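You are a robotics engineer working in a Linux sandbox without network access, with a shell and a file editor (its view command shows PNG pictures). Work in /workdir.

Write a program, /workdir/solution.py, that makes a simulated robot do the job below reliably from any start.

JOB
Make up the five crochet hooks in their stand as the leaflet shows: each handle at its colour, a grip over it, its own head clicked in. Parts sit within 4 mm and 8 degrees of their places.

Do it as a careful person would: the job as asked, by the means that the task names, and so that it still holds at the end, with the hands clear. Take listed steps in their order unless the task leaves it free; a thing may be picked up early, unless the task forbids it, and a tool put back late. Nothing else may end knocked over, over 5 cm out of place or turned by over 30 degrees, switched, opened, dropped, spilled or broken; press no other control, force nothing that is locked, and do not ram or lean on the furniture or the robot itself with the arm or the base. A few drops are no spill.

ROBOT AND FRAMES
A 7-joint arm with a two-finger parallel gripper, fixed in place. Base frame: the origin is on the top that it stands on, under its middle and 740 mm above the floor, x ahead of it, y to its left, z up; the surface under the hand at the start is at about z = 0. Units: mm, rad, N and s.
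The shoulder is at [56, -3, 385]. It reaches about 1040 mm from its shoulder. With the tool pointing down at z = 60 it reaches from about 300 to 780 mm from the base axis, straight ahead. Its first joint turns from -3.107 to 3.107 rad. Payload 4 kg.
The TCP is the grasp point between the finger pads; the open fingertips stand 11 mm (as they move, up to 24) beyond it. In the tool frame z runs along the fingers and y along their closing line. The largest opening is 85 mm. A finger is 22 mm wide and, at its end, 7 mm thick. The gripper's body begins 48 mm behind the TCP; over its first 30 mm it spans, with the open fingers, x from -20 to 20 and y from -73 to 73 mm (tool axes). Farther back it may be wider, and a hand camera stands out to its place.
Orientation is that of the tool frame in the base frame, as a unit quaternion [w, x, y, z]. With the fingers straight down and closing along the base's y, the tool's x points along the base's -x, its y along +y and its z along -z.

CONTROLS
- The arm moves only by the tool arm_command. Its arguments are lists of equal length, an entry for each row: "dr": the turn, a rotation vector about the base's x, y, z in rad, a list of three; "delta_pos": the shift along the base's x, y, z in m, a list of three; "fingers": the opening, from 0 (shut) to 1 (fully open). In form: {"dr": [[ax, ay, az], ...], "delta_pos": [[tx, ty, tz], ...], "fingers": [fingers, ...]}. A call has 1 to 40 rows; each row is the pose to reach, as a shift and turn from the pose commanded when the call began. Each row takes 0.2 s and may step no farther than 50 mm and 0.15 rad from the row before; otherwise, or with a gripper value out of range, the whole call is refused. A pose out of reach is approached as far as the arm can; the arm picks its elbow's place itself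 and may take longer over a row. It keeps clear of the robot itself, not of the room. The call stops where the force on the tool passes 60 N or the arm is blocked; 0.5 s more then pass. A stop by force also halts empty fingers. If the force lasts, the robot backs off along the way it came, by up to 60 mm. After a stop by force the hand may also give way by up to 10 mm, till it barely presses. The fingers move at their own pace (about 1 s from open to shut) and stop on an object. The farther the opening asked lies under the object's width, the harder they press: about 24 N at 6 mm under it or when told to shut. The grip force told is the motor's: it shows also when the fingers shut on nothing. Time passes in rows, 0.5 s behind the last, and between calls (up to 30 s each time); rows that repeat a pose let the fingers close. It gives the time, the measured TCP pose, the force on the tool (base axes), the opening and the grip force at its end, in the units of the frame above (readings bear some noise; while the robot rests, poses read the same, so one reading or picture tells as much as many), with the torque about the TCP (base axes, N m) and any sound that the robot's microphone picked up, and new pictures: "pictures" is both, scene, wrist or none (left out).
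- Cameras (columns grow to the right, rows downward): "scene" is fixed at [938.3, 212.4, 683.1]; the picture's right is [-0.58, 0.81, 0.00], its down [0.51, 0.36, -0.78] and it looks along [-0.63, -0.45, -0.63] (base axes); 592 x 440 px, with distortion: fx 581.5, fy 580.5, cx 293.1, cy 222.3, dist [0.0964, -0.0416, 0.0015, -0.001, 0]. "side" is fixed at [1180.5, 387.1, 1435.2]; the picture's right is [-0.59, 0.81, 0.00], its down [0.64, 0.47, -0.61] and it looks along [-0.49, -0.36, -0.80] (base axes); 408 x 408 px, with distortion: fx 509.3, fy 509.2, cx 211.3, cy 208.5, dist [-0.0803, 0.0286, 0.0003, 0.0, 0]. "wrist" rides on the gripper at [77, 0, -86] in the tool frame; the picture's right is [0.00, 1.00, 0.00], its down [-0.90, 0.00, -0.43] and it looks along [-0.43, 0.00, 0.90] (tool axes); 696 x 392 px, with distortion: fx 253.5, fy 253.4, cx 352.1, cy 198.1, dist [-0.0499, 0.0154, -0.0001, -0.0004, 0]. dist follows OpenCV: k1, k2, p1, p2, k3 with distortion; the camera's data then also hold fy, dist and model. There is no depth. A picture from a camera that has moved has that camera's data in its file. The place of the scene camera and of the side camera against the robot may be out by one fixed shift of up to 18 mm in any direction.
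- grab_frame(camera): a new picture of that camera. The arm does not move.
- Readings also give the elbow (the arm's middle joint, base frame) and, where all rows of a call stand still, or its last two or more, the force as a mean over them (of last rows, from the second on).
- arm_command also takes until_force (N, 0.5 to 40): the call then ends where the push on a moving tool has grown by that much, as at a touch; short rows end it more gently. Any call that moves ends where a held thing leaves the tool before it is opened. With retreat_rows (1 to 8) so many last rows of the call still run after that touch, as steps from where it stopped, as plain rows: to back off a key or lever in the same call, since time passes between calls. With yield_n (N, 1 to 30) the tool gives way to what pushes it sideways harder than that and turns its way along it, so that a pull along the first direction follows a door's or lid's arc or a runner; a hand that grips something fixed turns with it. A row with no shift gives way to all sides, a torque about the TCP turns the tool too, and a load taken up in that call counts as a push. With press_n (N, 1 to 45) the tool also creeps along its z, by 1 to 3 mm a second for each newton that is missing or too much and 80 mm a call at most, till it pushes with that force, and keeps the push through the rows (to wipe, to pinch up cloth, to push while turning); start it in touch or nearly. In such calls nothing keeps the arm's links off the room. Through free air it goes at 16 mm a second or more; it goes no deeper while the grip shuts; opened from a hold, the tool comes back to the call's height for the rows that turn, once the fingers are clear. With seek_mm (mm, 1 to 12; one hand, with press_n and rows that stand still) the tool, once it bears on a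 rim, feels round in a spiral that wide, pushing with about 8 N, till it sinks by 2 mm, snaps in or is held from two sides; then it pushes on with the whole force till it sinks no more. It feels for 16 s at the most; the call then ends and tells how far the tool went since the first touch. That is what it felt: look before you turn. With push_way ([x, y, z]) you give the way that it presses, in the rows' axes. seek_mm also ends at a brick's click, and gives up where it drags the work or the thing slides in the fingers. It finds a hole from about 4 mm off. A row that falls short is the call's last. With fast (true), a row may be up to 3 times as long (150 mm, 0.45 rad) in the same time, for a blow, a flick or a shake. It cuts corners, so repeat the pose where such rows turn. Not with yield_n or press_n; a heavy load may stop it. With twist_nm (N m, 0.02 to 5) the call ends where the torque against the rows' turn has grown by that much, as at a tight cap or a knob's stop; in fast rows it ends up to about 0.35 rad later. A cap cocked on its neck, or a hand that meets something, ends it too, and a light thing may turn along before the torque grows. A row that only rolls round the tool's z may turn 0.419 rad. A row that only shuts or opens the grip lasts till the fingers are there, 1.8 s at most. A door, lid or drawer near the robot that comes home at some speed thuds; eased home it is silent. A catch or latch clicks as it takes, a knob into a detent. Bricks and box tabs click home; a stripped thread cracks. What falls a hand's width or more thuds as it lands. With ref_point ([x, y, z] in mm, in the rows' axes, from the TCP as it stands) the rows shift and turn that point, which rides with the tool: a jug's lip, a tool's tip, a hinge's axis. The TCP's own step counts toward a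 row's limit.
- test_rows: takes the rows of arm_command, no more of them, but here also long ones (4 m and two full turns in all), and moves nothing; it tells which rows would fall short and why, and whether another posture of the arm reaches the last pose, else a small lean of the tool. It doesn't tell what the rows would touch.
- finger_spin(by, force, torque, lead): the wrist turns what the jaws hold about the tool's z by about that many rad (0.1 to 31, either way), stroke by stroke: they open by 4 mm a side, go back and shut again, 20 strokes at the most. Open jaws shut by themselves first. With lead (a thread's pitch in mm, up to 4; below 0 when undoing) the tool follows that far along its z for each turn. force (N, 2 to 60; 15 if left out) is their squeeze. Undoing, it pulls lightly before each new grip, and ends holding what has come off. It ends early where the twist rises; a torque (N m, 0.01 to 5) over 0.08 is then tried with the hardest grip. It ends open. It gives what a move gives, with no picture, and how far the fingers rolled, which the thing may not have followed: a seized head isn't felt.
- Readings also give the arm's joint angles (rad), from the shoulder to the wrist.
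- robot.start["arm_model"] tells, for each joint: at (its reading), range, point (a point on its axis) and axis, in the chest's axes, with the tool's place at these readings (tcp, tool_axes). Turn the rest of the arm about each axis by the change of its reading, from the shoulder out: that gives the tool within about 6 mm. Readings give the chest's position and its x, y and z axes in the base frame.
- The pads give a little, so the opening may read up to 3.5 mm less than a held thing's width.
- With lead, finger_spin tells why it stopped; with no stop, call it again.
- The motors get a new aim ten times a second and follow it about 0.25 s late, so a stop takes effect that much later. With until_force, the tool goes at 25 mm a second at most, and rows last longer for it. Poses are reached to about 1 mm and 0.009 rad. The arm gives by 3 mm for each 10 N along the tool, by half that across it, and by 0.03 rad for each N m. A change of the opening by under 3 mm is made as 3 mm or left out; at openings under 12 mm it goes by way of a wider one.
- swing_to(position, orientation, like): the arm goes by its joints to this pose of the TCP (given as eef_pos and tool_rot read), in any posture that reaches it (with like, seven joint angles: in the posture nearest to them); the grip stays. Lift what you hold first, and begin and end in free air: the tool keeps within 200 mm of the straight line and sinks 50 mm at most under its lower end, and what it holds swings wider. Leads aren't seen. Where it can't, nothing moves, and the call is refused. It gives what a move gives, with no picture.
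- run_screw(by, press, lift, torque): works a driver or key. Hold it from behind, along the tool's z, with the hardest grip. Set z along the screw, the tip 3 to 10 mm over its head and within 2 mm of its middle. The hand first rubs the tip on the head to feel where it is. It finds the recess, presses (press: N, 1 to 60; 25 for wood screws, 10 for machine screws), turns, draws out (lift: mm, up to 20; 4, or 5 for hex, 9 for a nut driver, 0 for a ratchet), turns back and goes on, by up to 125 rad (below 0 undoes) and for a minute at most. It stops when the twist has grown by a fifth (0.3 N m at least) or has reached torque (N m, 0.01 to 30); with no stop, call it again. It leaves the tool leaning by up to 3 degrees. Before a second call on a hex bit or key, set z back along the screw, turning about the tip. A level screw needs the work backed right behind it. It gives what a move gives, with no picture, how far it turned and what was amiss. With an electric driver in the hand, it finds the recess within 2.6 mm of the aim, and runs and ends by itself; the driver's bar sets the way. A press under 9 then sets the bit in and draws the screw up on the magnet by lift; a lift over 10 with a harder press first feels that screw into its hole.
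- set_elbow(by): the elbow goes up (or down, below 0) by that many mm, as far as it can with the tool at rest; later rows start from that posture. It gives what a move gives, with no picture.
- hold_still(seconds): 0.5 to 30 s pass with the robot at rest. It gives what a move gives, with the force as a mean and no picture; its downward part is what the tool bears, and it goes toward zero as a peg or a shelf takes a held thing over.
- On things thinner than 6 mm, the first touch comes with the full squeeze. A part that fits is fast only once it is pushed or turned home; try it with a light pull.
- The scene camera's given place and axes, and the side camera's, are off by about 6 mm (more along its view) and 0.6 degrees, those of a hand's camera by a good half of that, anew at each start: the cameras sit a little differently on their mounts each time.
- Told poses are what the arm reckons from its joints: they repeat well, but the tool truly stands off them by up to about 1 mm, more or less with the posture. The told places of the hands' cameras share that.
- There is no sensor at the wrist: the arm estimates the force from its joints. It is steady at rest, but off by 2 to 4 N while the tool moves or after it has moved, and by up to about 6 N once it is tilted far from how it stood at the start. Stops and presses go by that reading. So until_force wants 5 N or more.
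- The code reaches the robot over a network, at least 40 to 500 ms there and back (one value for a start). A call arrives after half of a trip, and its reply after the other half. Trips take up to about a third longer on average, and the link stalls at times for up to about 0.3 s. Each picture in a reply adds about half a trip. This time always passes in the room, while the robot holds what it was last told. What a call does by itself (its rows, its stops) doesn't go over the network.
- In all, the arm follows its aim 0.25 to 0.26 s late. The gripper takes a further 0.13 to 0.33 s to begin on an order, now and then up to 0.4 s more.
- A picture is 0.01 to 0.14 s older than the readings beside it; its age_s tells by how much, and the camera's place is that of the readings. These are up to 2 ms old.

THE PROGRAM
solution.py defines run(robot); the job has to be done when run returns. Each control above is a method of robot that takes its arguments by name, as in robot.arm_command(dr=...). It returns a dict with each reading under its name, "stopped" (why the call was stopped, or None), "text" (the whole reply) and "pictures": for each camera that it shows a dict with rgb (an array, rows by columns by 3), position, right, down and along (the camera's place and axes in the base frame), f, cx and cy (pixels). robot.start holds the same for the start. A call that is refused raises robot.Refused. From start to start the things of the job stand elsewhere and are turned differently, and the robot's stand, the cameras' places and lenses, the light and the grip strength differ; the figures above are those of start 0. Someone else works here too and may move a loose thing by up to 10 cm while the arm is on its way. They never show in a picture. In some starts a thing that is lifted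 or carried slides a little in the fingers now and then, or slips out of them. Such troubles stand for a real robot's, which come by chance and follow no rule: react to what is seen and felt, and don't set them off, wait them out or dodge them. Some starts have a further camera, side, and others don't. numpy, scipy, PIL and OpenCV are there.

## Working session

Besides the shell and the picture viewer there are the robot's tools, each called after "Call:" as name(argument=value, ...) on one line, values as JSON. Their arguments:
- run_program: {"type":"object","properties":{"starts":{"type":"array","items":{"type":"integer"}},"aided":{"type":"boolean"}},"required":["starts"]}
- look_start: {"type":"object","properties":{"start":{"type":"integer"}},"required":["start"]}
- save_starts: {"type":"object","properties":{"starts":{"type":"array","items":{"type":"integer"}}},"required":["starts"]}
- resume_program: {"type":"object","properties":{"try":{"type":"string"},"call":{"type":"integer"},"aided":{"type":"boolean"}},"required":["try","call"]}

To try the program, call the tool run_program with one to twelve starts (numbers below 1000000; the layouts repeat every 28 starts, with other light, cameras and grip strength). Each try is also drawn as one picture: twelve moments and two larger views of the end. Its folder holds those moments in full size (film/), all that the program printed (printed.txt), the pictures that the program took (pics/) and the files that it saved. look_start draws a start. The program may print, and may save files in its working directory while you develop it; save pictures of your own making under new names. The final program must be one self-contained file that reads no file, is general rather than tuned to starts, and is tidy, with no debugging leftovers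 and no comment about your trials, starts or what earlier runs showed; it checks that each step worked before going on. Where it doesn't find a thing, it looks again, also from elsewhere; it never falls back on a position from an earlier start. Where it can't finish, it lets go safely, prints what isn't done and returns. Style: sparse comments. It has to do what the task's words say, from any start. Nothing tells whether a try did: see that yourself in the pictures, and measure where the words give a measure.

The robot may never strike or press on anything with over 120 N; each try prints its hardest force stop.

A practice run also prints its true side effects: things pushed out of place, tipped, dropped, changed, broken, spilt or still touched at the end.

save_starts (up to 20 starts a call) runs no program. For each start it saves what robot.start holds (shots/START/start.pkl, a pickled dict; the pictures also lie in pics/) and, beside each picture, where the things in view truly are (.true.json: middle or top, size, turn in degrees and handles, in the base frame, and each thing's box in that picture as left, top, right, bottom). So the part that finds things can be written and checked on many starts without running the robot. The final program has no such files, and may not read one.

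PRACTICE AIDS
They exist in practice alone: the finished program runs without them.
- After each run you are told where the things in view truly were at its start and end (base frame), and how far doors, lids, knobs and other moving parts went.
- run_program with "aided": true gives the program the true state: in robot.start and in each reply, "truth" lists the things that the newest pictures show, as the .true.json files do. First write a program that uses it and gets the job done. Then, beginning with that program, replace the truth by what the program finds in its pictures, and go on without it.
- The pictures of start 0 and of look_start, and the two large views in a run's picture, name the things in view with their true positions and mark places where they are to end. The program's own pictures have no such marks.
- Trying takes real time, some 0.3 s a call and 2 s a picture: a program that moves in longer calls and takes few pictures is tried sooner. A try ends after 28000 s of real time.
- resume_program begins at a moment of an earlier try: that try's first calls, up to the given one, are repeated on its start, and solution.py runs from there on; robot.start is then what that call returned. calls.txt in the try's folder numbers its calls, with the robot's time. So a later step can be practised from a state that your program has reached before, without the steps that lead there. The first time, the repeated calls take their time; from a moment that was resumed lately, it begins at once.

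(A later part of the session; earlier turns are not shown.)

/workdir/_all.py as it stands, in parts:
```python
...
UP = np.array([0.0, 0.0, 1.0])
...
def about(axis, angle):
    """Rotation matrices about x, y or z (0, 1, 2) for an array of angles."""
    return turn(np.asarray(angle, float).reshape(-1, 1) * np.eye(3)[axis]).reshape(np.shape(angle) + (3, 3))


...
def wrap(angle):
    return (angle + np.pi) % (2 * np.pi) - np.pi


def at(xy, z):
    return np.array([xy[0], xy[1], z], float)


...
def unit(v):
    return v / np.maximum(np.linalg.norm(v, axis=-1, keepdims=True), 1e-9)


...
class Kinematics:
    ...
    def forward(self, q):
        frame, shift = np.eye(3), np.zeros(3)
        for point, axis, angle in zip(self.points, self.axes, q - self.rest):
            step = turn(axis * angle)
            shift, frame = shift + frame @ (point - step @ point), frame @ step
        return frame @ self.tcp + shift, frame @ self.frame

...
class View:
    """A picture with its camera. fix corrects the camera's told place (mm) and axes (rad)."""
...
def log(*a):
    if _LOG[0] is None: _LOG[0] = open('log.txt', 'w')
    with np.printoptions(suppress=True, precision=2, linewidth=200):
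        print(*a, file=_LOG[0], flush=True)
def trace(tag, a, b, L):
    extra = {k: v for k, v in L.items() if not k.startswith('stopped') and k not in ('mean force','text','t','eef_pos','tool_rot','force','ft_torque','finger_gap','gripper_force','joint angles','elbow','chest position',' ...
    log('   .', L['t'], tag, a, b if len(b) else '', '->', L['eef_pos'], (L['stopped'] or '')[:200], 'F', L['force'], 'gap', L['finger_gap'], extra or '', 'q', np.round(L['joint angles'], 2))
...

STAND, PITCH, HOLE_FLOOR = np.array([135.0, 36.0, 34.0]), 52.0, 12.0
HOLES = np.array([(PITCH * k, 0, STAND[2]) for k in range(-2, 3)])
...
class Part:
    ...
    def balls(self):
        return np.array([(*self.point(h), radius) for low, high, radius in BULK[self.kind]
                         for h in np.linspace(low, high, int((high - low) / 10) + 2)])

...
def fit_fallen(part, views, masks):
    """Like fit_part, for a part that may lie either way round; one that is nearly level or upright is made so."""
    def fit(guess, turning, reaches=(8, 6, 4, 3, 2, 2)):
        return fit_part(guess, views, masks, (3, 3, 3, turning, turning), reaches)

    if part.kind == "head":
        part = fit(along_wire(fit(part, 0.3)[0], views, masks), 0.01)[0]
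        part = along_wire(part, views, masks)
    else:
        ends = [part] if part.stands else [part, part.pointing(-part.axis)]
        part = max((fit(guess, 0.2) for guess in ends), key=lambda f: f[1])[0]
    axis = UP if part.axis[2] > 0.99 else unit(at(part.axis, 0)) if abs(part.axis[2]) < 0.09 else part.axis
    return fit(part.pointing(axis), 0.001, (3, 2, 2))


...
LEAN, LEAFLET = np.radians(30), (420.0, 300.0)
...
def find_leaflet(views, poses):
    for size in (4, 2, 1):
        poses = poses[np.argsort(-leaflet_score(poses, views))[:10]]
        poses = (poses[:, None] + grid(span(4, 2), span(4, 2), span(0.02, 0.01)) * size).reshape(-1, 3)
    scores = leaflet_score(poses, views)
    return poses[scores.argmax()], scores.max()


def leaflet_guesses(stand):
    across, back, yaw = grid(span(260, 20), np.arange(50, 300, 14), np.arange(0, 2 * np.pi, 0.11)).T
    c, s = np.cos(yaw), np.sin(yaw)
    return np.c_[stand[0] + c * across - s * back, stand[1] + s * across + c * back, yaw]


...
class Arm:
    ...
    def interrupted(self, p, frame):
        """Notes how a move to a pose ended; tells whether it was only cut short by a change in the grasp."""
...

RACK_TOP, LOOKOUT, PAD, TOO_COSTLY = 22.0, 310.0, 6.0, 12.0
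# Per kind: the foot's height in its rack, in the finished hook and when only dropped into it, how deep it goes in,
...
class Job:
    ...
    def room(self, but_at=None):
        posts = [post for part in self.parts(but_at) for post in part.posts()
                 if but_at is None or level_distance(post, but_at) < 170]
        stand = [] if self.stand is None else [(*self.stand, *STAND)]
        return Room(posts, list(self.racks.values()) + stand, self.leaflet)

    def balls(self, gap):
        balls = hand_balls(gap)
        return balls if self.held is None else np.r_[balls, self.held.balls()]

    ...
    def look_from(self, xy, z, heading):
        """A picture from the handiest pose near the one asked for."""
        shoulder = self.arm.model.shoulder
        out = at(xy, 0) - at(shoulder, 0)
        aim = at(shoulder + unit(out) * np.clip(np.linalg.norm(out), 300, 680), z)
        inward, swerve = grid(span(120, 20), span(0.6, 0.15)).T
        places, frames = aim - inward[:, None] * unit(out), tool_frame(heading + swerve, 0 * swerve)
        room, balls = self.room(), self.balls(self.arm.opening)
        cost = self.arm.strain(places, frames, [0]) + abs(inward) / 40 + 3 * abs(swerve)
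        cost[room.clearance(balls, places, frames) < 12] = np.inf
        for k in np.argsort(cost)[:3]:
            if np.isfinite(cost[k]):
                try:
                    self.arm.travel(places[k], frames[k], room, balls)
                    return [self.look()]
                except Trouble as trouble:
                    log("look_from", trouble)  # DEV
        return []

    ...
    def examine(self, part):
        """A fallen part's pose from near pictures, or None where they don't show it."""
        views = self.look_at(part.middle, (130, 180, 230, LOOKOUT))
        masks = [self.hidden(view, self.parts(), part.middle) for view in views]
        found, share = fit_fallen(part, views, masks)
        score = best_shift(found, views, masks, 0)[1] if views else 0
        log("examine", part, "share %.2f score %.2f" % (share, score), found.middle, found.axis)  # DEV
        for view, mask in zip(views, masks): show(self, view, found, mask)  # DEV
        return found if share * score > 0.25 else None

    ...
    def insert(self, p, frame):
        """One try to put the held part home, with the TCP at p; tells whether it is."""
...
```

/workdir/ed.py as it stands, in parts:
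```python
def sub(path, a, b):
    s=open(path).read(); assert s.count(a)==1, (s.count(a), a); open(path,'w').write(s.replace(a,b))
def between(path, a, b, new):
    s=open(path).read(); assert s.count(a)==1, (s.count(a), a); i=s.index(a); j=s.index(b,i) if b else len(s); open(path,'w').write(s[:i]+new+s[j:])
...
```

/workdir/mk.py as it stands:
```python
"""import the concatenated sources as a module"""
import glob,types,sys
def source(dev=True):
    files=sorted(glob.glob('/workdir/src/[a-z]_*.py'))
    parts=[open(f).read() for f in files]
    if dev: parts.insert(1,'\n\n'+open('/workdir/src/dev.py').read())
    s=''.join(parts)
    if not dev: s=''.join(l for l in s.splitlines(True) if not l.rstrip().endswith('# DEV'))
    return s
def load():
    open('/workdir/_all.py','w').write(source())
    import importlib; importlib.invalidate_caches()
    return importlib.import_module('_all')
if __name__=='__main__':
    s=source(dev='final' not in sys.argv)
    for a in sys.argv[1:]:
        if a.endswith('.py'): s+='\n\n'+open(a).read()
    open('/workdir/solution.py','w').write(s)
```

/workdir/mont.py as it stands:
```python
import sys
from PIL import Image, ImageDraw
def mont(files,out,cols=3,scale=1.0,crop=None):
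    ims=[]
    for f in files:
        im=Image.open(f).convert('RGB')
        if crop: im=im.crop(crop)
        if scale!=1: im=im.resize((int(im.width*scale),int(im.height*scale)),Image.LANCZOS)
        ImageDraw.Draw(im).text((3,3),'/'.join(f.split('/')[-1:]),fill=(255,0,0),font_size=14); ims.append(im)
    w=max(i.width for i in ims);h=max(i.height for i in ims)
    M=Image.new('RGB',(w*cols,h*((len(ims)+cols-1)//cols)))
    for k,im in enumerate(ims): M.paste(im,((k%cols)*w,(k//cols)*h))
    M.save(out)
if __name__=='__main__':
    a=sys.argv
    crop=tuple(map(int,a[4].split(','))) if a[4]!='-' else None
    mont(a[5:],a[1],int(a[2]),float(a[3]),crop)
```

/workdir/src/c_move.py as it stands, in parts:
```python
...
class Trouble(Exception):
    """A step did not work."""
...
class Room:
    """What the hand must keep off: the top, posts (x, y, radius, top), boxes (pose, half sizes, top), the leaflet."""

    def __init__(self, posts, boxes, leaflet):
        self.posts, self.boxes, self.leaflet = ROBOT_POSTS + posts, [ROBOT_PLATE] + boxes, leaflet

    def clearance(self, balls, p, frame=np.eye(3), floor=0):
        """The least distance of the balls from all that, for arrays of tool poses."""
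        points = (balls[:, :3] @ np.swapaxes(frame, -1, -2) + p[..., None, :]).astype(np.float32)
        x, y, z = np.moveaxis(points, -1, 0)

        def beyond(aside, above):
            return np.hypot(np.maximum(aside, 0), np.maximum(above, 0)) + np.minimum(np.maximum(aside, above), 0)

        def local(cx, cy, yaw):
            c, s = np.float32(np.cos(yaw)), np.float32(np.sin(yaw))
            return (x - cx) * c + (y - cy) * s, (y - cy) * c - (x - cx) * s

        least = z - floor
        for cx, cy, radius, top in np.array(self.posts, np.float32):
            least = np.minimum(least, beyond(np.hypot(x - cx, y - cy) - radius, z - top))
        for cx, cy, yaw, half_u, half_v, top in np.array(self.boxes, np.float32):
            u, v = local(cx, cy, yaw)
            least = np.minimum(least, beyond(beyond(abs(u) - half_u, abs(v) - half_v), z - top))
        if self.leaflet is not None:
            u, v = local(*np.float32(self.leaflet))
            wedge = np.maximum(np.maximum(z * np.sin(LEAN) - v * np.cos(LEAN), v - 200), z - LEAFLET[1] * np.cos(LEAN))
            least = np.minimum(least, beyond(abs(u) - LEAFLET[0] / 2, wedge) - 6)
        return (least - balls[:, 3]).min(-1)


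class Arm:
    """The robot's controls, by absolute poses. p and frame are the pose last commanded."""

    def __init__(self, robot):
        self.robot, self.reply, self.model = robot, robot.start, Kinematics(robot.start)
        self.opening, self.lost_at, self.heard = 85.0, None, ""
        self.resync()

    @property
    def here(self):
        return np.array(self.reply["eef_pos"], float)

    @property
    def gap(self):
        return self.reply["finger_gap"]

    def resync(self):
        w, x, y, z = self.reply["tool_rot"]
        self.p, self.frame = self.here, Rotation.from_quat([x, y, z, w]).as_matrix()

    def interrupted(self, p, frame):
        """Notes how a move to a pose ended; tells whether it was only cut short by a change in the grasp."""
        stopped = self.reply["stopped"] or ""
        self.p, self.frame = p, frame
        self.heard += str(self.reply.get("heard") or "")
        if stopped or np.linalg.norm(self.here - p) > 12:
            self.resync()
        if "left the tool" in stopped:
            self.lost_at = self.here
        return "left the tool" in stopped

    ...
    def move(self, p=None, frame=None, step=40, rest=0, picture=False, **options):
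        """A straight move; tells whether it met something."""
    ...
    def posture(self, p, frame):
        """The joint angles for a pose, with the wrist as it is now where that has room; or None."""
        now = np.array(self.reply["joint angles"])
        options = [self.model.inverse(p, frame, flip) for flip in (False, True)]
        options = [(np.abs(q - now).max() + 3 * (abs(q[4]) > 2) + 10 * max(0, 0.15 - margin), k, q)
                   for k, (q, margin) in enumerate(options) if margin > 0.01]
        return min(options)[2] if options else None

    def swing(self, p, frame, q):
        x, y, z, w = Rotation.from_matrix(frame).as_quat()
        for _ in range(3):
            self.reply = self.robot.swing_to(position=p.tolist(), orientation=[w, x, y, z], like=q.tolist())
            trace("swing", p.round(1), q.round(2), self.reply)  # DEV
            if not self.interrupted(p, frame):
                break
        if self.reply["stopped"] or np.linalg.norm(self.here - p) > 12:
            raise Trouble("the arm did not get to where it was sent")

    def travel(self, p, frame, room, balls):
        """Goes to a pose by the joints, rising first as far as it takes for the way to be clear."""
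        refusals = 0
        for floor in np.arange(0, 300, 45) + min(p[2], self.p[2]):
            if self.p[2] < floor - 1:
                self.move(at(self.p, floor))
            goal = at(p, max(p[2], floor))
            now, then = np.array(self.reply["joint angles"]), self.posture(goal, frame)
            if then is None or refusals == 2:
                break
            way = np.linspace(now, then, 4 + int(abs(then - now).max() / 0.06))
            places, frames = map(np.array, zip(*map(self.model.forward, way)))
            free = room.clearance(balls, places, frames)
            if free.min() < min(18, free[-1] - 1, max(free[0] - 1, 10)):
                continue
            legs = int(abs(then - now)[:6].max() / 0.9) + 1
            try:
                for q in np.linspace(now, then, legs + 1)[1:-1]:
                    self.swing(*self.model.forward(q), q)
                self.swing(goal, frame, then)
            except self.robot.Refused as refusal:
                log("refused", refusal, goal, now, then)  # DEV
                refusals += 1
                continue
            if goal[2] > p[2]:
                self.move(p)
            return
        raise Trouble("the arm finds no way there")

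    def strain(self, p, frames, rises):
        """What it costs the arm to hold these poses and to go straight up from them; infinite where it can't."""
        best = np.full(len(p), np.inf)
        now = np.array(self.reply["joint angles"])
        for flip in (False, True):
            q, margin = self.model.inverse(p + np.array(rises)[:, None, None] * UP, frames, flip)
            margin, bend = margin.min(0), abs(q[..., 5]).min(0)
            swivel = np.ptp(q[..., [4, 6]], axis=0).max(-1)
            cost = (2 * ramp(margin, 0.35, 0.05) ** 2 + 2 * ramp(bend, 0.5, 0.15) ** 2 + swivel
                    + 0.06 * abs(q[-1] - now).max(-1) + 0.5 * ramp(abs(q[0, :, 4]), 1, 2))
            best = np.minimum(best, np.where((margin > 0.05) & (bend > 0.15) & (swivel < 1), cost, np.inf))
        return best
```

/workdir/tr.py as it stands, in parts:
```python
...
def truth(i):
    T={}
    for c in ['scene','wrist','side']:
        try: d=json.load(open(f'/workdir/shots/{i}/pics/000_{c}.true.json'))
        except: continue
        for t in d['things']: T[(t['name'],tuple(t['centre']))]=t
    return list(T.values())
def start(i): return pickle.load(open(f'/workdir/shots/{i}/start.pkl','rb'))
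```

```bash
cd /workdir && sed -n '2284,2296p' runs/017_start2/log.txt | sed -E 's/ +/ /g' | cut -c1-330; grep -n -E ' 33(1[3-9]|2[0-4])\.[0-9]' runs/017_start2/calls.txt | cut -c1-400; head -5 runs/017_start2/calls.txt | cut -c1-300
```

```text
ENTER head lag 0.6
 . 3316.0 move [ 178.6 -521.8 102.3] {'until_force': 30} -> [179.2, -524.2, 112.2] F [-2.5, 2.1, 17.4] gap 16.0 {'stops so far': 1} q [-0.75 1.43 0.09 1.2 1.07 1.54 -2.65]
HOME head short 2.9 
 . 3317.7 move [ 178.6 -521.8 98.3] {'until_force': 30} -> [178.9, -524.3, 111.6] F [-1.2, 5.0, 24.5] gap 16.0 {'stops so far': 1} q [-0.76 1.44 0.08 1.18 1.09 1.56 -2.65]
HOME head short 2.3 
 . 3320.6 move [ 178.6 -521.8 94.3] {'until_force': 30} -> [179.1, -523.3, 111.0] F [-1.4, 5.3, 43.7] gap 16.0 {'stops so far': 1} q [-0.75 1.46 0.09 1.17 1.09 1.57 -2.66]
HOME head short 1.7 
 . 3321.5 move [ 178.6 -521.8 111.5] -> [176.5, -523.6, 111.6] F [-1.5, 0.0, 43.6] gap 16.0 {'stops so far': 1} q [-0.76 1.42 0.07 1.22 1.09 1.52 -2.66]
MISS head 1
 . 3322.9 move [ 178.6 -521.8 133.3] -> [177.3, -521.8, 113.0] F [-1.9, -1.0, 14.8] gap 16.0 {'stops so far': 1} q [-0.77 1.38 0.07 1.26 1.08 1.48 -2.66]
 . 3324.5 move [ 178.5 -521.6 177.3] -> [179.1, -517.9, 167.3] F [-1.3, 1.9, -1.9] gap 16.0 {'stops so far': 1} q [-0.77 1.28 0.05 1.31 1.09 1.54 -2.6 ]
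VIEW 322
stand labels 0.90 share 0.87 [-0.4 0.14 0.03]
1160:1160 3313.2 s arm_command
1161:1161 3316.0 s arm_command
1162:1162 3317.7 s arm_command
1163:1163 3320.6 s arm_command
1164:1164 3321.5 s arm_command
1165:1165 3322.9 s arm_command
1166:1166 3324.5 s arm_command
1 1.9 s arm_command
2 7.4 s swing_to
3 10.3 s swing_to
4 11.6 s arm_command
5 14.1 s swing_to
```

```bash
cd /workdir && grep -h -A3 -B1 -E '^ENTER head' runs/015_start39/log.txt | sed -E 's/ +/ /g; s/q \[.*//; s/stopped in row ([0-9]+): the force on the tool changed by as much as was asked; the commanded pose.* F /STOP F /' | cut -c1-200 | head -32; grep -h -A8 -B1 -E '^ENTER head' runs/017_start0/log.txt | sed -E 's/ +/ /g; s/q \[.*//; s/stopped in row ([0-9]+): the force on the tool changed by as much as was asked; the commanded pose.* F /STOP F /' | cut -c1-200 | grep -v VIEW | head -60
```

```text
 . 478.9 move [ 200.5 -615.7 132.8] {'until_force': 12} -> [200.7, -616.1, 133.8] F [-0.1, -0.1, 3.6] gap 15.7 
ENTER head lag 1.0
 . 481.5 move [ 200.5 -615.7 117.8] {'until_force': 30} -> [201.4, -618.8, 128.1] F [0.2, 0.6, 16.4] gap 15.7 
HOME head short 3.3 
 . 483.1 move [ 200.5 -615.7 113.8] {'until_force': 30} -> [201.0, -618.3, 124.4] F [0.9, 1.8, 15.0] gap 15.7 {'heard': 'snap'} 
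--
 . 517.4 move [ 147.4 -525.9 132.8] {'until_force': 12} -> [147.3, -526.5, 133.5] F [1.1, -0.5, 2.9] gap 15.7 
ENTER head lag 0.7
 . 520.0 move [ 147.4 -525.9 117.8] {'until_force': 30} -> [148.0, -528.1, 124.1] F [0.0, 1.7, 11.4] gap 15.7 {'heard': 'snap'} 
HOME head short -0.7 snap
 . 520.8 move [ 147.4 -525.9 124.6] -> [146.9, -526.4, 124.6] F [1.7, -0.8, 2.6] gap 15.7 
--
 . 551.5 move [ 122.1 -481.8 133.5] {'until_force': 12} -> [122.6, -482.2, 134.7] F [1.9, 0.0, 3.5] gap 15.7 
ENTER head lag 1.2
 . 554.0 move [ 122.1 -481.8 118.5] {'until_force': 30} -> [122.5, -483.7, 125.2] F [-0.6, 0.0, 14.7] gap 15.7 {'heard': 'snap'} 
HOME head short -0.3 snap
 . 554.8 move [ 122.1 -481.8 125.7] -> [122.6, -481.7, 125.8] F [0.6, -0.3, 1.3] gap 15.7 
--
 . 588.3 move [ 231.1 -657.8 134. ] {'until_force': 12} -> [231.5, -658.0, 134.8] F [0.2, 0.1, 3.4] gap 15.7 
ENTER head lag 0.8
 . 590.9 move [ 231.1 -657.8 119. ] {'until_force': 30} -> [231.7, -659.8, 126.1] F [1.4, 0.4, 10.1] gap 15.7 {'heard': 'snap'} 
HOME head short 0.1 snap
 . 592.4 move [ 231.1 -657.8 126.6] -> [231.5, -658.3, 126.8] F [0.8, 0.2, 0.9] gap 15.7 
--
 . 630.0 move [ 175.6 -573.3 134. ] {'until_force': 12} -> [175.7, -573.7, 135.0] F [0.9, -1.9, 3.9] gap 16.0 
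ENTER head lag 1.0
 . 632.5 move [ 175.6 -573.3 119. ] {'until_force': 30} -> [176.0, -575.0, 125.8] F [0.1, 0.9, 12.0] gap 16.0 {'heard': 'snap'} 
HOME head short -0.2 snap
 . 633.3 move [ 175.6 -573.3 126.3] -> [175.9, -573.5, 126.3] F [0.3, -0.8, 1.7] gap 16.0 
 . 870.9 move [ 338.8 -314.6 133.9] {'until_force': 12} -> [339.1, -314.9, 134.6] F [0.9, 0.9, 3.0] gap 16.1 
ENTER head lag 0.7
 . 873.6 move [ 338.8 -314.6 118.9] {'until_force': 30} -> [340.1, -316.0, 125.2] F [0.2, 1.4, 14.0] gap 16.1 {'heard': 'snap'} 
HOME head short -0.7 snap
 . 874.5 move [ 338.8 -314.6 125.7] -> [339.1, -314.6, 125.6] F [1.5, 0.6, 1.0] gap 16.1 
 . 875.7 move [ 338.8 -314.6 125.7] -> [339.0, -314.5, 125.5] F [0.9, 1.3, -0.2] gap 26.8 
 . 876.8 move [ 338.8 -314.6 145.7] -> [339.1, -314.6, 145.8] F [0.3, 0.3, -0.9] gap 26.8 
 . 878.3 move [ 338.8 -314.6 195.7] -> [338.7, -314.1, 195.6] F [1.0, 1.7, 0.1] gap 26.8 
close_in the purple head score 0.96 share 0.92 [-0.38 0.39 0.02] [0. 0.]
--
 . 984.1 move [ 496.8 -306.9 134.1] {'until_force': 12} -> [497.2, -307.0, 135.1] F [1.0, 0.8, 3.2] gap 16.1 
ENTER head lag 1.0
 . 986.8 move [ 496.8 -306.9 119.1] {'until_force': 30} -> [498.1, -308.0, 126.0] F [0.5, 1.3, 11.8] gap 16.1 {'heard': 'snap'} 
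HOME head short -0.1 snap
 . 987.6 move [ 496.8 -306.9 126.5] -> [496.8, -306.4, 126.3] F [1.1, 0.3, 1.4] gap 16.1 
 . 988.9 move [ 496.8 -306.9 126.5] -> [496.8, -306.4, 126.2] F [1.6, 0.6, 0.9] gap 26.8 
 . 990.2 move [ 496.8 -306.9 146.5] -> [497.1, -306.9, 146.4] F [1.3, 1.2, 0.3] gap 26.8 
 . 991.7 move [ 496.8 -306.9 196.5] -> [496.9, -306.8, 197.0] F [0.4, -0.5, -0.2] gap 26.8 
close_in the green head score 0.97 share 0.92 [ 0.22 -0.01 0.01] [-0. -0.]
--
 . 1154.5 move [ 443.9 -306. 134. ] {'until_force': 12} -> [444.0, -306.0, 134.9] F [1.0, 0.9, 2.2] gap 16.1 
ENTER head lag 0.9
 . 1157.2 move [ 443.9 -306. 119. ] {'until_force': 30} -> [445.8, -306.8, 125.5] F [1.5, 0.7, 12.3] gap 16.1 {'heard': 'snap'} 
HOME head short -0.5 snap
 . 1158.1 move [ 443.9 -306. 126. ] -> [444.0, -305.8, 125.8] F [1.8, 0.1, -0.2] gap 16.1 
 . 1159.3 move [ 443.9 -306. 126. ] -> [444.2, -305.9, 125.7] F [1.8, 0.0, -1.2] gap 26.8 
 . 1160.6 move [ 443.9 -306. 146. ] -> [444.2, -306.0, 146.3] F [1.0, 1.4, -1.5] gap 26.8 
 . 1162.1 move [ 443.9 -306. 196. ] -> [443.9, -305.5, 196.2] F [1.6, 0.2, -1.6] gap 26.8 
close_in the red head score 0.97 share 0.91 [-0.13 0.51 0.01] [-0. 0.01]
--
 . 1542.4 move [ 392.9 -290.1 124.3] {'until_force': 12} -> [393.0, -290.4, 125.4] F [1.5, 0.2, 0.8] gap 15.6 {'stops so far': '6, the hardest at 69 N'} 
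ENTER head lag 1.1
 . 1545.1 move [ 392.9 -290.1 109.3] {'until_force': 30} -> [393.8, -291.4, 116.7] F [0.9, 1.1, 13.8] gap 15.6 {'heard': 'snap', 'stops so far': '6, the hardest at 69 N'} 
HOME head short 0.4 snap
 . 1546.0 move [ 392.9 -290.1 117.2] -> [393.4, -290.1, 117.3] F [0.3, 0.5, -0.6] gap 15.6 {'stops so far': '6, the hardest at 69 N'} 
 . 1547.3 move [ 392.9 -290.1 117.2] -> [393.2, -290.2, 117.2] F [-0.2, 0.6, -2.6] gap 26.8 {'stops so far': '6, the hardest at 69 N'} 
 . 1548.3 move [ 392.9 -290.1 137.2] -> [392.7, -289.8, 137.3] F [1.2, 0.5, -2.0] gap 26.8 {'stops so far': '6, the hardest at 69 N'} 
 . 1549.8 move [ 392.9 -290.1 187.2] -> [392.2, -290.4, 187.3] F [2.0, 1.4, -3.6] gap 26.8 {'stops so far': '6, the hardest at 69 N'} 
close_in the blue head score 0.97 share 0.82 [-1.38 -0.59 0.03] [-0. 0.]
--
 . 1582.5 move [ 282. -323.2 134. ] {'until_force': 12} -> [282.0, -322.9, 134.7] F [0.5, 1.2, 2.9] gap 16.1 {'stops so far': '6, the hardest at 69 N'} 
ENTER head lag 0.7
 . 1585.2 move [ 282. -323.2 119. ] {'until_force': 30} -> [282.7, -324.4, 125.4] F [0.6, 1.7, 14.4] gap 16.1 {'heard': 'snap', 'stops so far': '6, the hardest at 69 N'} 
HOME head short -0.6 snap
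 . 1586.0 move [ 282. -323.2 125.9] -> [282.1, -323.5, 125.7] F [1.4, 0.9, 1.1] gap 16.1 {'stops so far': '6, the hardest at 69 N'} 
 . 1587.3 move [ 282. -323.2 125.9] -> [281.9, -323.4, 125.6] F [1.3, 1.3, 0.2] gap 26.8 {'stops so far': '6, the hardest at 69 N'} 
 . 1588.6 move [ 282. -323.2 145.9] -> [281.6, -323.3, 146.5] F [0.5, -0.1, -0.8] gap 26.8 {'stops so far': '6, the hardest at 69 N'} 
 . 1590.1 move [ 282. -323.2 195.9] -> [281.8, -322.8, 196.2] F [1.3, 1.5, -0.8] gap 26.8 {'stops so far': '6, the hardest at 69 N'} 
close_in the yellow head score 0.97 share 0.96 [-0.26 -0.42 0.01] [-0. 0.]
```

```bash
cd /workdir
grep -h '^refused' runs/01[67]*/log.txt | sed -E 's/ +/ /g' | cut -c1-330 | awk '{k=$NF; if(!(k in s)){s[k]=1; print}}' | head -24
```

```text
refused it found no way there; nothing moved [ 386.95 -324.21 413.96] [-1.93 0.31 0.06 2.02 2.23 -1.51 -0.71] [-0.97 0.69 -0. 0.97 -0.3 1.91 -0.64]
refused it found no way there; nothing moved [ 386.85 -304.45 237.53] [-1.72 0.5 0.1 2.21 -0.97 0.96 -0.49] [-0.22 0.57 -0. 2.22 -1.68 -0.82 0.48]
refused it found no way there; nothing moved [ 386.85 -304.45 282.53] [-0.39 0.31 0.78 2.11 -0.63 0.51 -0.71] [-0.22 0.45 -0. 2.19 -1.82 -0.85 0.69]
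refused it found no way there; nothing moved [ 124.92 -490.25 230. ] [-2.17 1.01 0.02 1.66 -0.82 1.36 -0.38] [-1.44 0.62 -0. 1.6 0. 0.93 2.12]
refused it found no way there; nothing moved [ 124.92 -490.25 230. ] [-2.17 0.83 0.01 1.67 -0.8 1.47 -0.52] [-1.44 0.62 -0. 1.6 0. 0.93 1.97]
refused it found no way there; nothing moved [ 124.92 -490.25 230. ] [-2.17 0.72 0.02 1.64 -0.8 1.57 -0.6 ] [-1.44 0.62 -0. 1.6 0. 0.93 2.27]
```

```bash
cd /workdir && grep -c '^refused' runs/01[5-7]*/log.txt; grep -n -m1 -B22 -A14 '^refused' runs/017_start2/log.txt | sed -E 's/ +/ /g' | cut -c1-230 | grep -v VIEW
```

```text
runs/015_start39/log.txt:0
runs/015_start40/log.txt:0
runs/015_start41/log.txt:0
runs/016_start0/log.txt:0
runs/016_start2/log.txt:0
runs/017_start0/log.txt:3
runs/017_start2/log.txt:36
1241- . 1841.8 swing [-122.5 -405. 148. ] [-1.81 0.63 -0. 2.33 -0.79 -0.38 0.26] -> [-122.1, -404.8, 147.9] F [-0.3, -0.6, -1.2] gap 0.0 q [-1.78 0.63 0.04 2.33 -0.73 -0.36 0.2 ]
1242-GRASP a grip [-130.8 -413.16 10.64] cost 4.77 tilt 30 opening 38
1243- . 1844.1 move [-122.5 -405. 148. ] -> [-122.1, -404.9, 147.6] F [-0.2, -0.5, -1.1] gap 38.0 q [-1.78 0.63 0.04 2.33 -0.73 -0.36 0.2 ]
1245-close_in a grip score 0.78 share 0.95 [-0.18 -0.75 0.04] [40.84 40.18]
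1246- . 1848.6 move [-122.7 -405.7 68. ] {'until_force': 12} -> [-122.4, -405.3, 68.0] F [-0.5, -0.3, -0.6] gap 38.0 q [-1.89 0.89 -0.1 2.32 -0.58 -0.62 0.04]
1248-close_in a grip score 0.57 share 0.79 [0.09 0.11 0.1 ] [40.79 40.24]
1249- . 1851.3 move [-122.6 -405.6 28.1] {'until_force': 12} -> [-122.5, -405.6, 28.1] F [-1.8, 0.5, 0.0] gap 38.0 q [-1.9 1.02 -0.11 2.29 -0.52 -0.71 -0.01]
1250- . 1852.8 move [-122.6 -405.6 28.1] -> [-122.5, -405.5, 28.2] F [-2.2, 0.0, 0.0] gap 20.0 q [-1.9 1.02 -0.11 2.29 -0.52 -0.71 -0.01]
1251- . 1854.2 move [-122.6 -405.6 28.1] -> [-122.5, -405.5, 28.2] F [-2.2, 0.1, 0.0] gap 20.0 q [-1.9 1.02 -0.11 2.29 -0.52 -0.71 -0.01]
1252-closed 20.0 4.9
1253- . 1855.8 move [-122.6 -405.6 53.1] -> [-122.6, -405.1, 52.4] F [-1.2, 0.0, -1.6] gap 20.0 q [-1.9 0.94 -0.1 2.31 -0.55 -0.66 0.02]
1254- . 1857.1 move [-122.6 -405.6 148.1] -> [-122.4, -405.9, 148.8] F [-1.8, 1.3, -1.2] gap 20.0 q [-1.79 0.62 0.04 2.33 -0.73 -0.35 0.21]
1255- . 1858.4 move [-122.6 -405.6 193.1] -> [-122.3, -406.1, 193.8] F [-0.4, 0.7, -1.0] gap 20.0 q [-1.59 0.49 0.3 2.31 -0.89 -0.16 0.37]
1256- . 1859.8 move [-122.6 -405.6 238.1] -> [-122.4, -405.3, 238.9] F [0.2, -0.5, -0.7] gap 20.0 q [-1.18 0.45 0.84 2.28 -0.93 0.12 0.43]
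1257- . 1862.7 swing [ -12.7 -416.5 158.7] [-1.68 0.66 0.42 1.98 -0.87 0.77 -0.03] -> [-12.9, -416.7, 159.0] F [0.7, 0.3, -1.6] gap 20.0 q [-1.67 0.66 0.43 1.97 -0.87 0.78 -0.02]
1258- . 1865.6 swing [ 42. -409.6 238.1] [-2.18 0.88 -0. 1.67 -0.8 1.43 -0.48] -> [41.7, -409.4, 238.0] F [2.6, 1.1, 0.6] gap 20.0 q [-2.18 0.88 0.01 1.67 -0.8 1.44 -0.47]
1259- . 1866.7 move [ 42. -409.6 173.1] -> [42.3, -409.4, 172.9] F [2.9, 1.5, -0.2] gap 20.0 q [-2.17 1.01 0.02 1.66 -0.82 1.36 -0.38]
1260- . 1868.1 move [ 42. -409.6 173.1] -> [42.2, -409.4, 173.3] F [2.7, 1.2, -0.3] gap 20.0 q [-2.17 1.01 0.02 1.66 -0.82 1.36 -0.38]
1262-stand labels 0.91 share 0.58 [ 0.93 -0.39 -0.04]
1263:refused it found no way there; nothing moved [ 124.92 -490.25 230. ] [-2.17 1.01 0.02 1.66 -0.82 1.36 -0.38] [-1.44 0.62 -0. 1.6 0. 0.93 2.12]
1264- . 1869.6 move [ 42. -409.6 218.1] -> [41.8, -409.5, 218.3] F [2.5, 0.8, -0.1] gap 20.0 q [-2.17 0.92 0.03 1.67 -0.82 1.42 -0.44]
1265-refused it found no way there; nothing moved [ 124.92 -490.25 230. ] [-2.17 0.92 0.03 1.67 -0.81 1.42 -0.44] [-1.44 0.62 -0. 1.6 0. 0.93 2.12]
1266- . 1871.0 move [ 42. -409.6 263.1] -> [42.0, -408.8, 263.5] F [2.3, 1.3, -0.5] gap 20.0 q [-2.17 0.83 0.01 1.67 -0.8 1.47 -0.52]
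1267-look_from the arm finds no way there
1268-refused it found no way there; nothing moved [ 124.92 -490.25 230. ] [-2.17 0.83 0.01 1.67 -0.8 1.47 -0.52] [-1.44 0.62 -0. 1.6 0. 0.93 1.97]
1269- . 1872.3 move [ 42. -409.6 275. ] -> [42.0, -409.8, 274.7] F [1.5, 1.8, -0.1] gap 20.0 q [-2.17 0.81 0.02 1.66 -0.8 1.49 -0.53]
1270-refused it found no way there; nothing moved [ 124.92 -490.25 275. ] [-2.17 0.81 0.02 1.67 -0.8 1.49 -0.53] [-1.44 0.56 -0. 1.54 0. 1.05 1.97]
1271- . 1873.7 move [ 42. -409.6 320. ] -> [42.1, -409.4, 319.8] F [3.6, 0.4, -0.2] gap 20.0 q [-2.17 0.72 0.02 1.64 -0.8 1.57 -0.6 ]
1272-look_from the arm finds no way there
1273-refused it found no way there; nothing moved [ 124.92 -490.25 230. ] [-2.17 0.72 0.02 1.64 -0.8 1.57 -0.6 ] [-1.44 0.62 -0. 1.6 0. 0.93 2.27]
1274-refused it found no way there; nothing moved [ 124.92 -490.25 275. ] [-2.17 0.72 0.02 1.64 -0.8 1.57 -0.6 ] [-1.44 0.56 -0. 1.54 0. 1.05 2.27]
1275-look_from the arm finds no way there
1276-refused it found no way there; nothing moved [ 124.92 -490.25 310. ] [-2.17 0.72 0.02 1.64 -0.8 1.57 -0.6 ] [-1.44 0.52 -0. 1.48 0. 1.14 2.12]
1277- . 1875.3 move [ 42. -409.6 355. ] -> [41.8, -409.6, 354.7] F [2.1, 2.7, -0.1] gap 20.0 q [-2.16 0.67 0.03 1.61 -0.8 1.63 -0.66]
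```

```bash
cd /workdir && python3 mont.py v/m.png 3 0.85 - shots/0/pics/*scene.png shots/2/pics/*scene.png shots/5/pics/*scene.png shots/9/pics/*scene.png shots/14/pics/*scene.png shots/21/pics/*scene.png 2>&1 | tail -2; python3 - <<'E'
import json,glob,collections
c=collections.Counter()
for f in glob.glob('/workdir/shots/*/pics/*.true.json'):
    d=json.load(open(f)); L=d if isinstance(d,list) else d.get('things',d)
    for n in set(t['name'] for t in L): c[n]+=1
print(c)
E
```

```text
Counter({'blue hook handle': 84, 'red hook handle': 84, 'purple hook handle': 84, 'hook stand': 84, 'red hook head': 84, 'green hook handle': 84, 'green hook head': 84, 'yellow hook head': 84, 'purple hook head': 84, 'yellow hook handle': 84, 'rubber grip': 84, 'blue hook head': 84})
```

View /workdir/v/m.png

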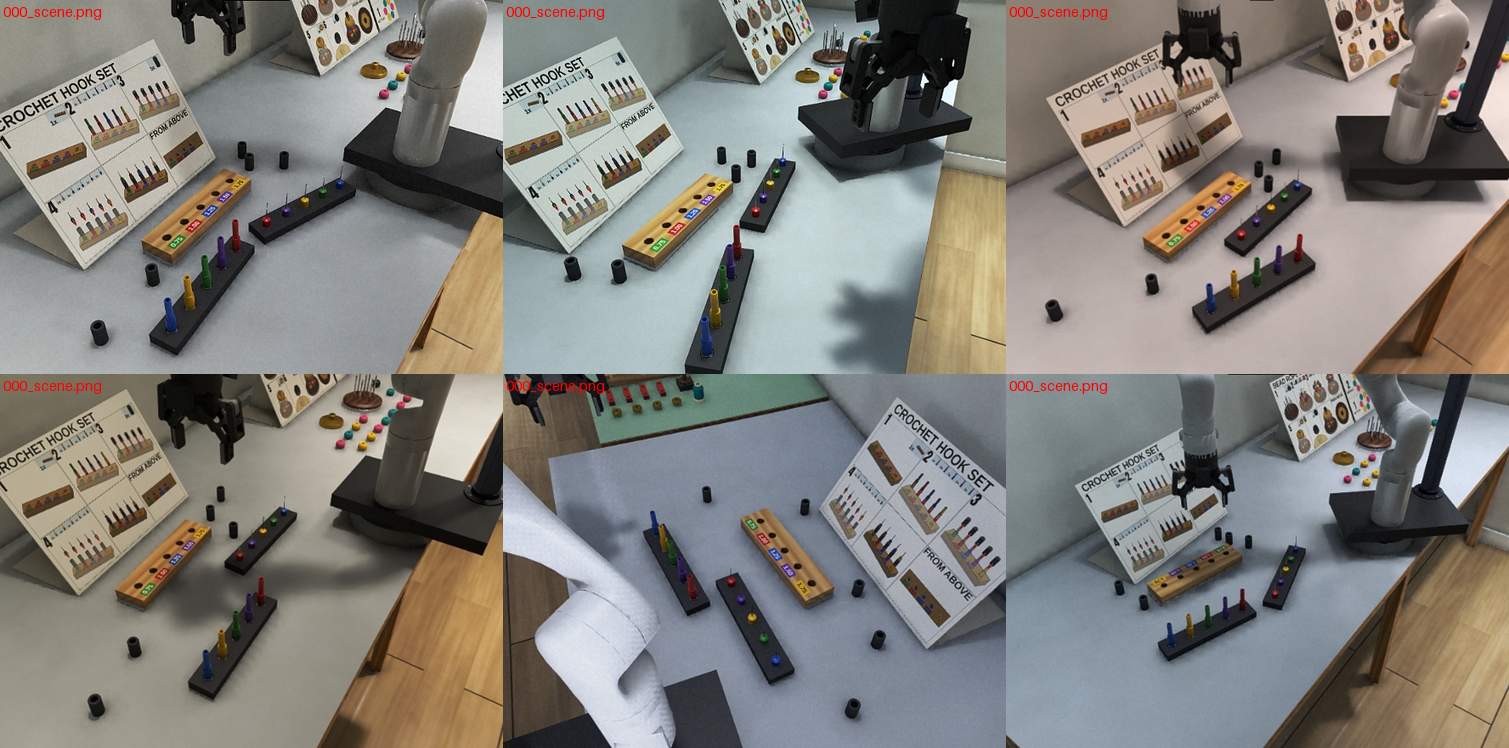

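```bash
cd /workdir && cat ed.py && cat > /tmp/e1.py <<'E'
import sys; sys.path.insert(0,'/workdir')
from ed import *
# resync only where the lag isn't the arm's give
sub(c,'''        if stopped or np.linalg.norm(self.here - p) > 12:
            self.resync()
''','''        if stopped or np.linalg.norm(self.here - p) > 12 + np.linalg.norm(self.reply["force"]):
            self.resync()
''')
sub(c,'''    """What the hand must keep off: the top, posts (x, y, radius, top), boxes (pose, half sizes, top), the leaflet."""
''','''    """What the hand must keep off: the top, posts (x, y, radius, top), boxes (pose, half sizes, top), the leaflet
    and any wall behind it."""
''')
sub(c,'''            least = np.minimum(least, beyond(abs(u) - LEAFLET[0] / 2, wedge) - 6)
''','''            aside = abs(u) - LEAFLET[0] / 2
            least = np.minimum(least, np.minimum(beyond(aside, wedge) - 6, 200 - 0.45 * np.maximum(aside, 0) - v))
''')
between(c,'''    def swing(self, p, frame, q):''','''    def strain(''','''    def swing(self, p, frame, q):
        """Goes straight in the joints, in legs that are short enough for the arm to take."""
        legs = int(abs(q - self.joints)[:6].max() / 0.9) + 1
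        stops = [(p, frame, q)] + [(*self.model.forward(q), q) for q in np.linspace(q, self.joints, legs + 1)[1:-1]]
        for _ in range(30):
            p, frame, q = stops[-1]
            x, y, z, w = Rotation.from_matrix(frame).as_quat()
            try:
                self.reply = self.robot.swing_to(position=p.tolist(), orientation=[w, x, y, z], like=q.tolist())
            except self.robot.Refused:
                log("refused", p, self.joints, q)  # DEV
                if abs(q - self.joints).max() < 0.15:
                    break
                halfway = (q + self.joints) / 2
                stops.append((*self.model.forward(halfway), halfway))
                continue
            trace("swing", p.round(1), q.round(2), self.reply)  # DEV
            if self.interrupted(p, frame):
                continue
            if self.reply["stopped"] or np.linalg.norm(self.here - p) > 12:
                break
            stops.pop()
            if not stops:
                return
        raise Trouble("the arm did not get to where it was sent")

    def travel(self, p, frame, room, balls):
        """Goes to a pose by the joints, rising first as far as it takes for the way to be clear."""
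        for floor in np.arange(0, 300, 45) + min(p[2], self.p[2]):
            if self.p[2] < floor - 1:
                self.move(at(self.p, floor))
            goal = at(p, max(p[2], floor))
            then = self.posture(goal, frame)
            if then is None:
                break
            way = np.linspace(self.joints, then, 4 + int(abs(then - self.joints).max() / 0.06))
            free = room.clearance(balls, *map(np.array, zip(*map(self.model.forward, way))))
            if free.min() >= min(18, free[-1] - 1, max(free[0] - 1, 10)):
                self.swing(goal, frame, then)
                if goal[2] > p[2]:
                    self.move(p)
                return
        raise Trouble("the arm finds no way there")

''')
sub(c,'''    @property
    def gap(self):''','''    @property
    def joints(self):
        return np.array(self.reply["joint angles"], float)

    @property
    def gap(self):''')
sub(c,'''        now = np.array(self.reply["joint angles"])
        options = [self''','''        options = [self''')
sub(c,"options = [(np.abs(q - now).max() + 3","options = [(abs(q - self.joints).max() + 3")
sub(c,'''        now = np.array(self.reply["joint angles"])
        for flip''','''        for flip''')
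sub(c,"0.06 * abs(q[-1] - now).max(-1)","0.06 * abs(q[-1] - self.joints).max(-1)")
E
python3 /tmp/e1.py && sed -n '/def swing/,/def strain/p' src/c_move.py | head -5; cat tr.py; cat t11.py | head -30
```

```text
def sub(path, a, b):
    s=open(path).read(); assert s.count(a)==1, (s.count(a), a); open(path,'w').write(s.replace(a,b))
def between(path, a, b, new):
    s=open(path).read(); assert s.count(a)==1, (s.count(a), a); i=s.index(a); j=s.index(b,i) if b else len(s); open(path,'w').write(s[:i]+new+s[j:])
a,b,c,d=('/workdir/src/'+n+'.py' for n in ('a_base','b_see','c_move','d_job'))
    def swing(self, p, frame, q):
        """Goes straight in the joints, in legs that are short enough for the arm to take."""
        legs = int(abs(q - self.joints)[:6].max() / 0.9) + 1
        stops = [(p, frame, q)] + [(*self.model.forward(q), q) for q in np.linspace(q, self.joints, legs + 1)[1:-1]]
        for _ in range(30):
import json,pickle,numpy as np
def truth(i):
    T={}
    for c in ['scene','wrist','side']:
        try: d=json.load(open(f'/workdir/shots/{i}/pics/000_{c}.true.json'))
        except: continue
        for t in d['things']: T[(t['name'],tuple(t['centre']))]=t
    return list(T.values())
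def start(i): return pickle.load(open(f'/workdir/shots/{i}/start.pkl','rb'))
from hd import *
import _all
from _all import *
_all.log=lambda *a:None
H=pickle.load(open('held.pkl','rb')); rng=np.random.default_rng(1)
bad=[]
S={(h[0],h[1]):h for h in H}
for kind in ('handle','grip','head'):
    R={'none':[],'small':[],'slide':[],'up6':[]}
    for h in [h for h in H if h[2]==kind]:
        if (h[0],h[1]+1) in S or (h[0],h[1]-1) not in S: continue
        v,held,d=get(h[0],h[1]); v0=get(h[0],h[1]-1)[0]
        if np.linalg.norm(v.tool()[0][:2]-d['stand'][:2])>135 or h[0]=='014_start6' or abs(h[4])>70: continue
        for name,x in (('none',0),('small',rng.choice([-2.4,2.4])),('slide',rng.uniform(-14,14)),('up6',-6)):
            s=slide(held.moved(held.axis*x),[v,v0]); R[name].append(s+x)
            if abs(s+x)>(0.1 if name=='none' else 2.5): bad.append((h[:2],h[2:4],round(h[4]),name,round(float(x),1),float(s)))
    for name,r in R.items():
        r=np.array(r); print(kind,name,len(r),'mean %.2f'%r.mean(),'|err| pct 50 90 97',np.percentile(abs(r),[50,90,97]).round(1))
for b in bad[:30]: print(b)
print(len(bad))
```

```bash
cd /workdir && cat > t13.py <<'E'
import mk,numpy as np,tr
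A=mk.load(); A.log=lambda *a:None
for i in range(28):
    S=tr.start(i); T=tr.truth(i)
    st=[t for t in T if t['name']=='hook stand'][0]; pose=np.r_[st['centre'][:2],np.radians(st['yaw'])]
    V=[A.View(p,gap=85 if n=='wrist' else None) for n,p in S['pictures'].items()]
    L,s=A.find_leaflet(V,A.leaflet_guesses(pose))
    G=np.array([t['centre'] for t in T if t['name']!='hook stand'])
    loc=(G-A.at(L,0))@A.about(2,L[2]); u,v=loc[:,0],loc[:,1]
    wall=200-0.45*np.maximum(abs(u)-210,0)-v
    k=wall.argmin()
    print(i,'leaflet yaw %.0f score %.2f'%(np.degrees(L[2]),s),L[:2].round(),'stand-leaf yaw %.0f'%np.degrees(A.wrap(2*(pose[2]-L[2]))/2),'min wall %.0f at u %.0f v %.0f'%(wall[k],u[k],v[k]),'far %.0f'%np.hypot(*(G[:,:2]-pose[:2]).T).max(), 'robot wall %.0f'%((lambda l:200-0.45*max(abs(l[0])-210,0)-l[1])((np.array([60,0,0])-A.at(L,0))@A.about(2,L[2]))), 'start %.0f'%((lambda l:200-0.45*max(abs(l[0])-210,0)-l[1])((np.array(S['eef_pos'])-A.at(L,0))@A.about(2,L[2]))))
E
python3 t13.py
```

```text
0 leaflet yaw 184 score 1.36 [ 405. -406.] stand-leaf yaw -1 min wall 234 at u 247 v -50 far 317 robot wall 586 start 267
1 leaflet yaw 138 score 1.31 [  76. -594.] stand-leaf yaw 6 min wall 312 at u 153 v -112 far 331 robot wall 535 start 716
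2 leaflet yaw 136 score 0.95 [ -25. -574.] stand-leaf yaw -7 min wall 244 at u -249 v -61 far 326 robot wall 613 start 739
3 leaflet yaw 179 score 1.31 [ 424. -377.] stand-leaf yaw 6 min wall 98 at u 257 v 80 far 373 robot wall 501 start 745
4 leaflet yaw 184 score 1.20 [ 409. -484.] stand-leaf yaw -19 min wall 242 at u 315 v -90 far 295 robot wall 659 start 295
5 leaflet yaw 144 score 2.02 [  27. -490.] stand-leaf yaw -2 min wall 164 at u -436 v -66 far 344 robot wall 596 start 275
6 leaflet yaw 221 score 1.46 [802.  89.] stand-leaf yaw 12 min wall 264 at u -219 v -69 far 282 robot wall 438 start 717
7 leaflet yaw 174 score 1.62 [ 452. -407.] stand-leaf yaw 7 min wall 265 at u 343 v -125 far 337 robot wall 466 start 249
8 leaflet yaw 167 score 1.44 [ 704. -436.] stand-leaf yaw 8 min wall 101 at u 313 v 53 far 298 robot wall 244 start 639
9 leaflet yaw 185 score 1.91 [ 408. -496.] stand-leaf yaw -0 min wall 281 at u 240 v -95 far 369 robot wall 683 start 462
10 leaflet yaw 278 score 1.38 [367. 453.] stand-leaf yaw -16 min wall 212 at u 259 v -34 far 361 robot wall 478 start 471
11 leaflet yaw 140 score 1.03 [  21. -617.] stand-leaf yaw -20 min wall 272 at u -252 v -90 far 360 robot wall 625 start 646
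12 leaflet yaw 170 score 1.15 [ 431. -412.] stand-leaf yaw 9 min wall 306 at u 196 v -106 far 289 robot wall 441 start 119
13 leaflet yaw 133 score 1.36 [ 184. -672.] stand-leaf yaw 5 min wall 98 at u 353 v 37 far 320 robot wall 410 start 524
14 leaflet yaw 184 score 1.36 [ 279. -524.] stand-leaf yaw 6 min wall 237 at u -221 v -42 far 363 robot wall 739 start 644
15 leaflet yaw 125 score 1.44 [  97. -592.] stand-leaf yaw 25 min wall 194 at u 296 v -33 far 292 robot wall 381 start 753
16 leaflet yaw 174 score 1.97 [ 505. -387.] stand-leaf yaw -1 min wall 110 at u 343 v 31 far 338 robot wall 418 start 476
17 leaflet yaw 128 score 1.48 [   8. -658.] stand-leaf yaw -11 min wall 318 at u 392 v -200 far 351 robot wall 526 start 557
18 leaflet yaw 173 score 1.78 [558. -27.] stand-leaf yaw 7 min wall 254 at u 263 v -78 far 292 robot wall 37 start 595
19 leaflet yaw 138 score 0.59 [  15. -463.] stand-leaf yaw 18 min wall 166 at u -381 v -43 far 303 robot wall 545 start 317
20 leaflet yaw 143 score 1.26 [ 111. -626.] stand-leaf yaw 14 min wall 304 at u 267 v -130 far 299 robot wall 572 start 270
21 leaflet yaw 140 score 1.16 [ -11. -595.] stand-leaf yaw -17 min wall 172 at u -245 v 13 far 294 robot wall 647 start 365
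22 leaflet yaw 144 score 1.22 [ -21. -457.] stand-leaf yaw -17 min wall 278 at u -449 v -186 far 363 robot wall 616 start 521
23 leaflet yaw 181 score 1.59 [ 460. -294.] stand-leaf yaw -17 min wall 151 at u 285 v 15 far 294 robot wall 418 start 753
24 leaflet yaw 136 score 1.48 [ 234. -580.] stand-leaf yaw -4 min wall 178 at u 263 v -2 far 308 robot wall 351 start 567
25 leaflet yaw 140 score 1.35 [  89. -603.] stand-leaf yaw -6 min wall 264 at u -221 v -69 far 374 robot wall 558 start 469
26 leaflet yaw 139 score 1.15 [ 121. -621.] stand-leaf yaw -1 min wall 294 at u -101 v -94 far 315 robot wall 515 start 628
27 leaflet yaw 184 score 1.12 [ 436. -449.] stand-leaf yaw 11 min wall 264 at u 242 v -79 far 356 robot wall 613 start 679
```

```bash
cd /workdir && cat > /tmp/e2.py <<'E'
import sys; sys.path.insert(0,'/workdir')
from ed import *
sub(c,'''    """What the hand must keep off: the top, posts (x, y, radius, top), boxes (pose, half sizes, top), the leaflet
    and any wall behind it."""
''','''    """What the hand must keep off: the top, posts (x, y, radius, top), boxes (pose, half sizes, top), the leaflet,
    any wall behind it and whatever stands far to its sides."""
''')
sub(c,'''            least = np.minimum(least, np.minimum(beyond(aside, wedge) - 6, 200 - 0.45 * np.maximum(aside, 0) - v))
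''','''            wall = 200 - 0.45 * np.maximum(aside, 0) - v
            least = np.min([least, beyond(aside, wedge) - 6, wall, beyond(480 - aside, z - 265)], 0)
''')
sub(c,'''            if free.min() >= min(18, free[-1] - 1, max(free[0] - 1, 10)):
''','''            if free.min() >= min(18, free[-1] - 1, free[0] - 1 if floor > 280 else max(free[0] - 1, 10)):
''')
# low looks keep off the hooks
sub(d,'''        room, balls = self.room(), self.balls(self.arm.opening)
        cost = self.arm.strain(places''','''        room, balls = self.room(), self.balls(self.arm.opening)
        if self.stand is not None and self.racks:
            room.boxes.append((*self.stand, 115, 12, 160))
        cost = self.arm.strain(places''')
sub(d,"(130, 180, 230, LOOKOUT)","(130, 190, 230, LOOKOUT)")
# lying flat
sub(b,'''    axis = UP if part.axis[2] > 0.99 else unit(at(part.axis, 0)) if abs(part.axis[2]) < 0.09 else part.axis
''','''    resting = abs(part.middle[2] - part.radius - np.array([0, RACK_TOP, STAND[2]])).min() < 2
    flat = abs(part.axis[2]) < (0.25 if resting else 0.09)
    axis = UP if part.axis[2] > 0.99 else unit(at(part.axis, 0)) if flat else part.axis
''')
sub(b,'''STAND, PITCH, HOLE_FLOOR = np.array([135.0, 36.0, 34.0]), 52.0, 12.0''','''STAND, PITCH, RACK_TOP = np.array([135.0, 36.0, 34.0]), 52.0, 22.0''')
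sub(d,"RACK_TOP, LOOKOUT, PAD, TOO_COSTLY = 22.0, 310.0, 6.0, 12.0","LOOKOUT, PAD, TOO_COSTLY = 310.0, 6.0, 12.0")
E
python3 /tmp/e2.py; grep -n HOLE_FLOOR src/*.py; grep -h '^stand labels' runs/017_start*/log.txt | awk '{l=$3; s=$5; if (l<0.35||s<0.6) print}' | sed -E 's/ +/ /g' | awk '{print $3,$5}' | sort | uniq -c | sort -k1,1nr | head -30; grep -h '^stand labels' runs/015_start*/log.txt | awk '{print $3,$5}' | sort | head -5;  grep -h '^stand labels' runs/015_start*/log.txt | awk '{print $5}' | sort | head -5
```

```text
     13 0.00 0.60
      4 0.00 0.00
      2 0.91 0.58
      2 0.91 0.59
      1 0.00 0.10
      1 0.00 0.20
      1 0.00 0.25
      1 0.00 0.50
      1 0.89 0.55
0.85 0.86
0.89 0.98
0.90 0.95
0.92 0.81
0.92 0.86
0.81
0.86
0.86
0.87
0.87
```

```bash
cd /workdir && python3 - <<'E'
import pickle,cv2,numpy as np
ims=[pickle.load(open(f'runs/017_start2/view{n:03d}.pkl','rb'))['pic']['rgb'] for n in (22,26,186,189)]
ims=[np.asarray(i,np.uint8) for i in ims]
cv2.imwrite('v/m.png',np.vstack([np.hstack(ims[:2]),np.hstack(ims[2:])])[...,::-1])
E
```

```text
(no output)
```

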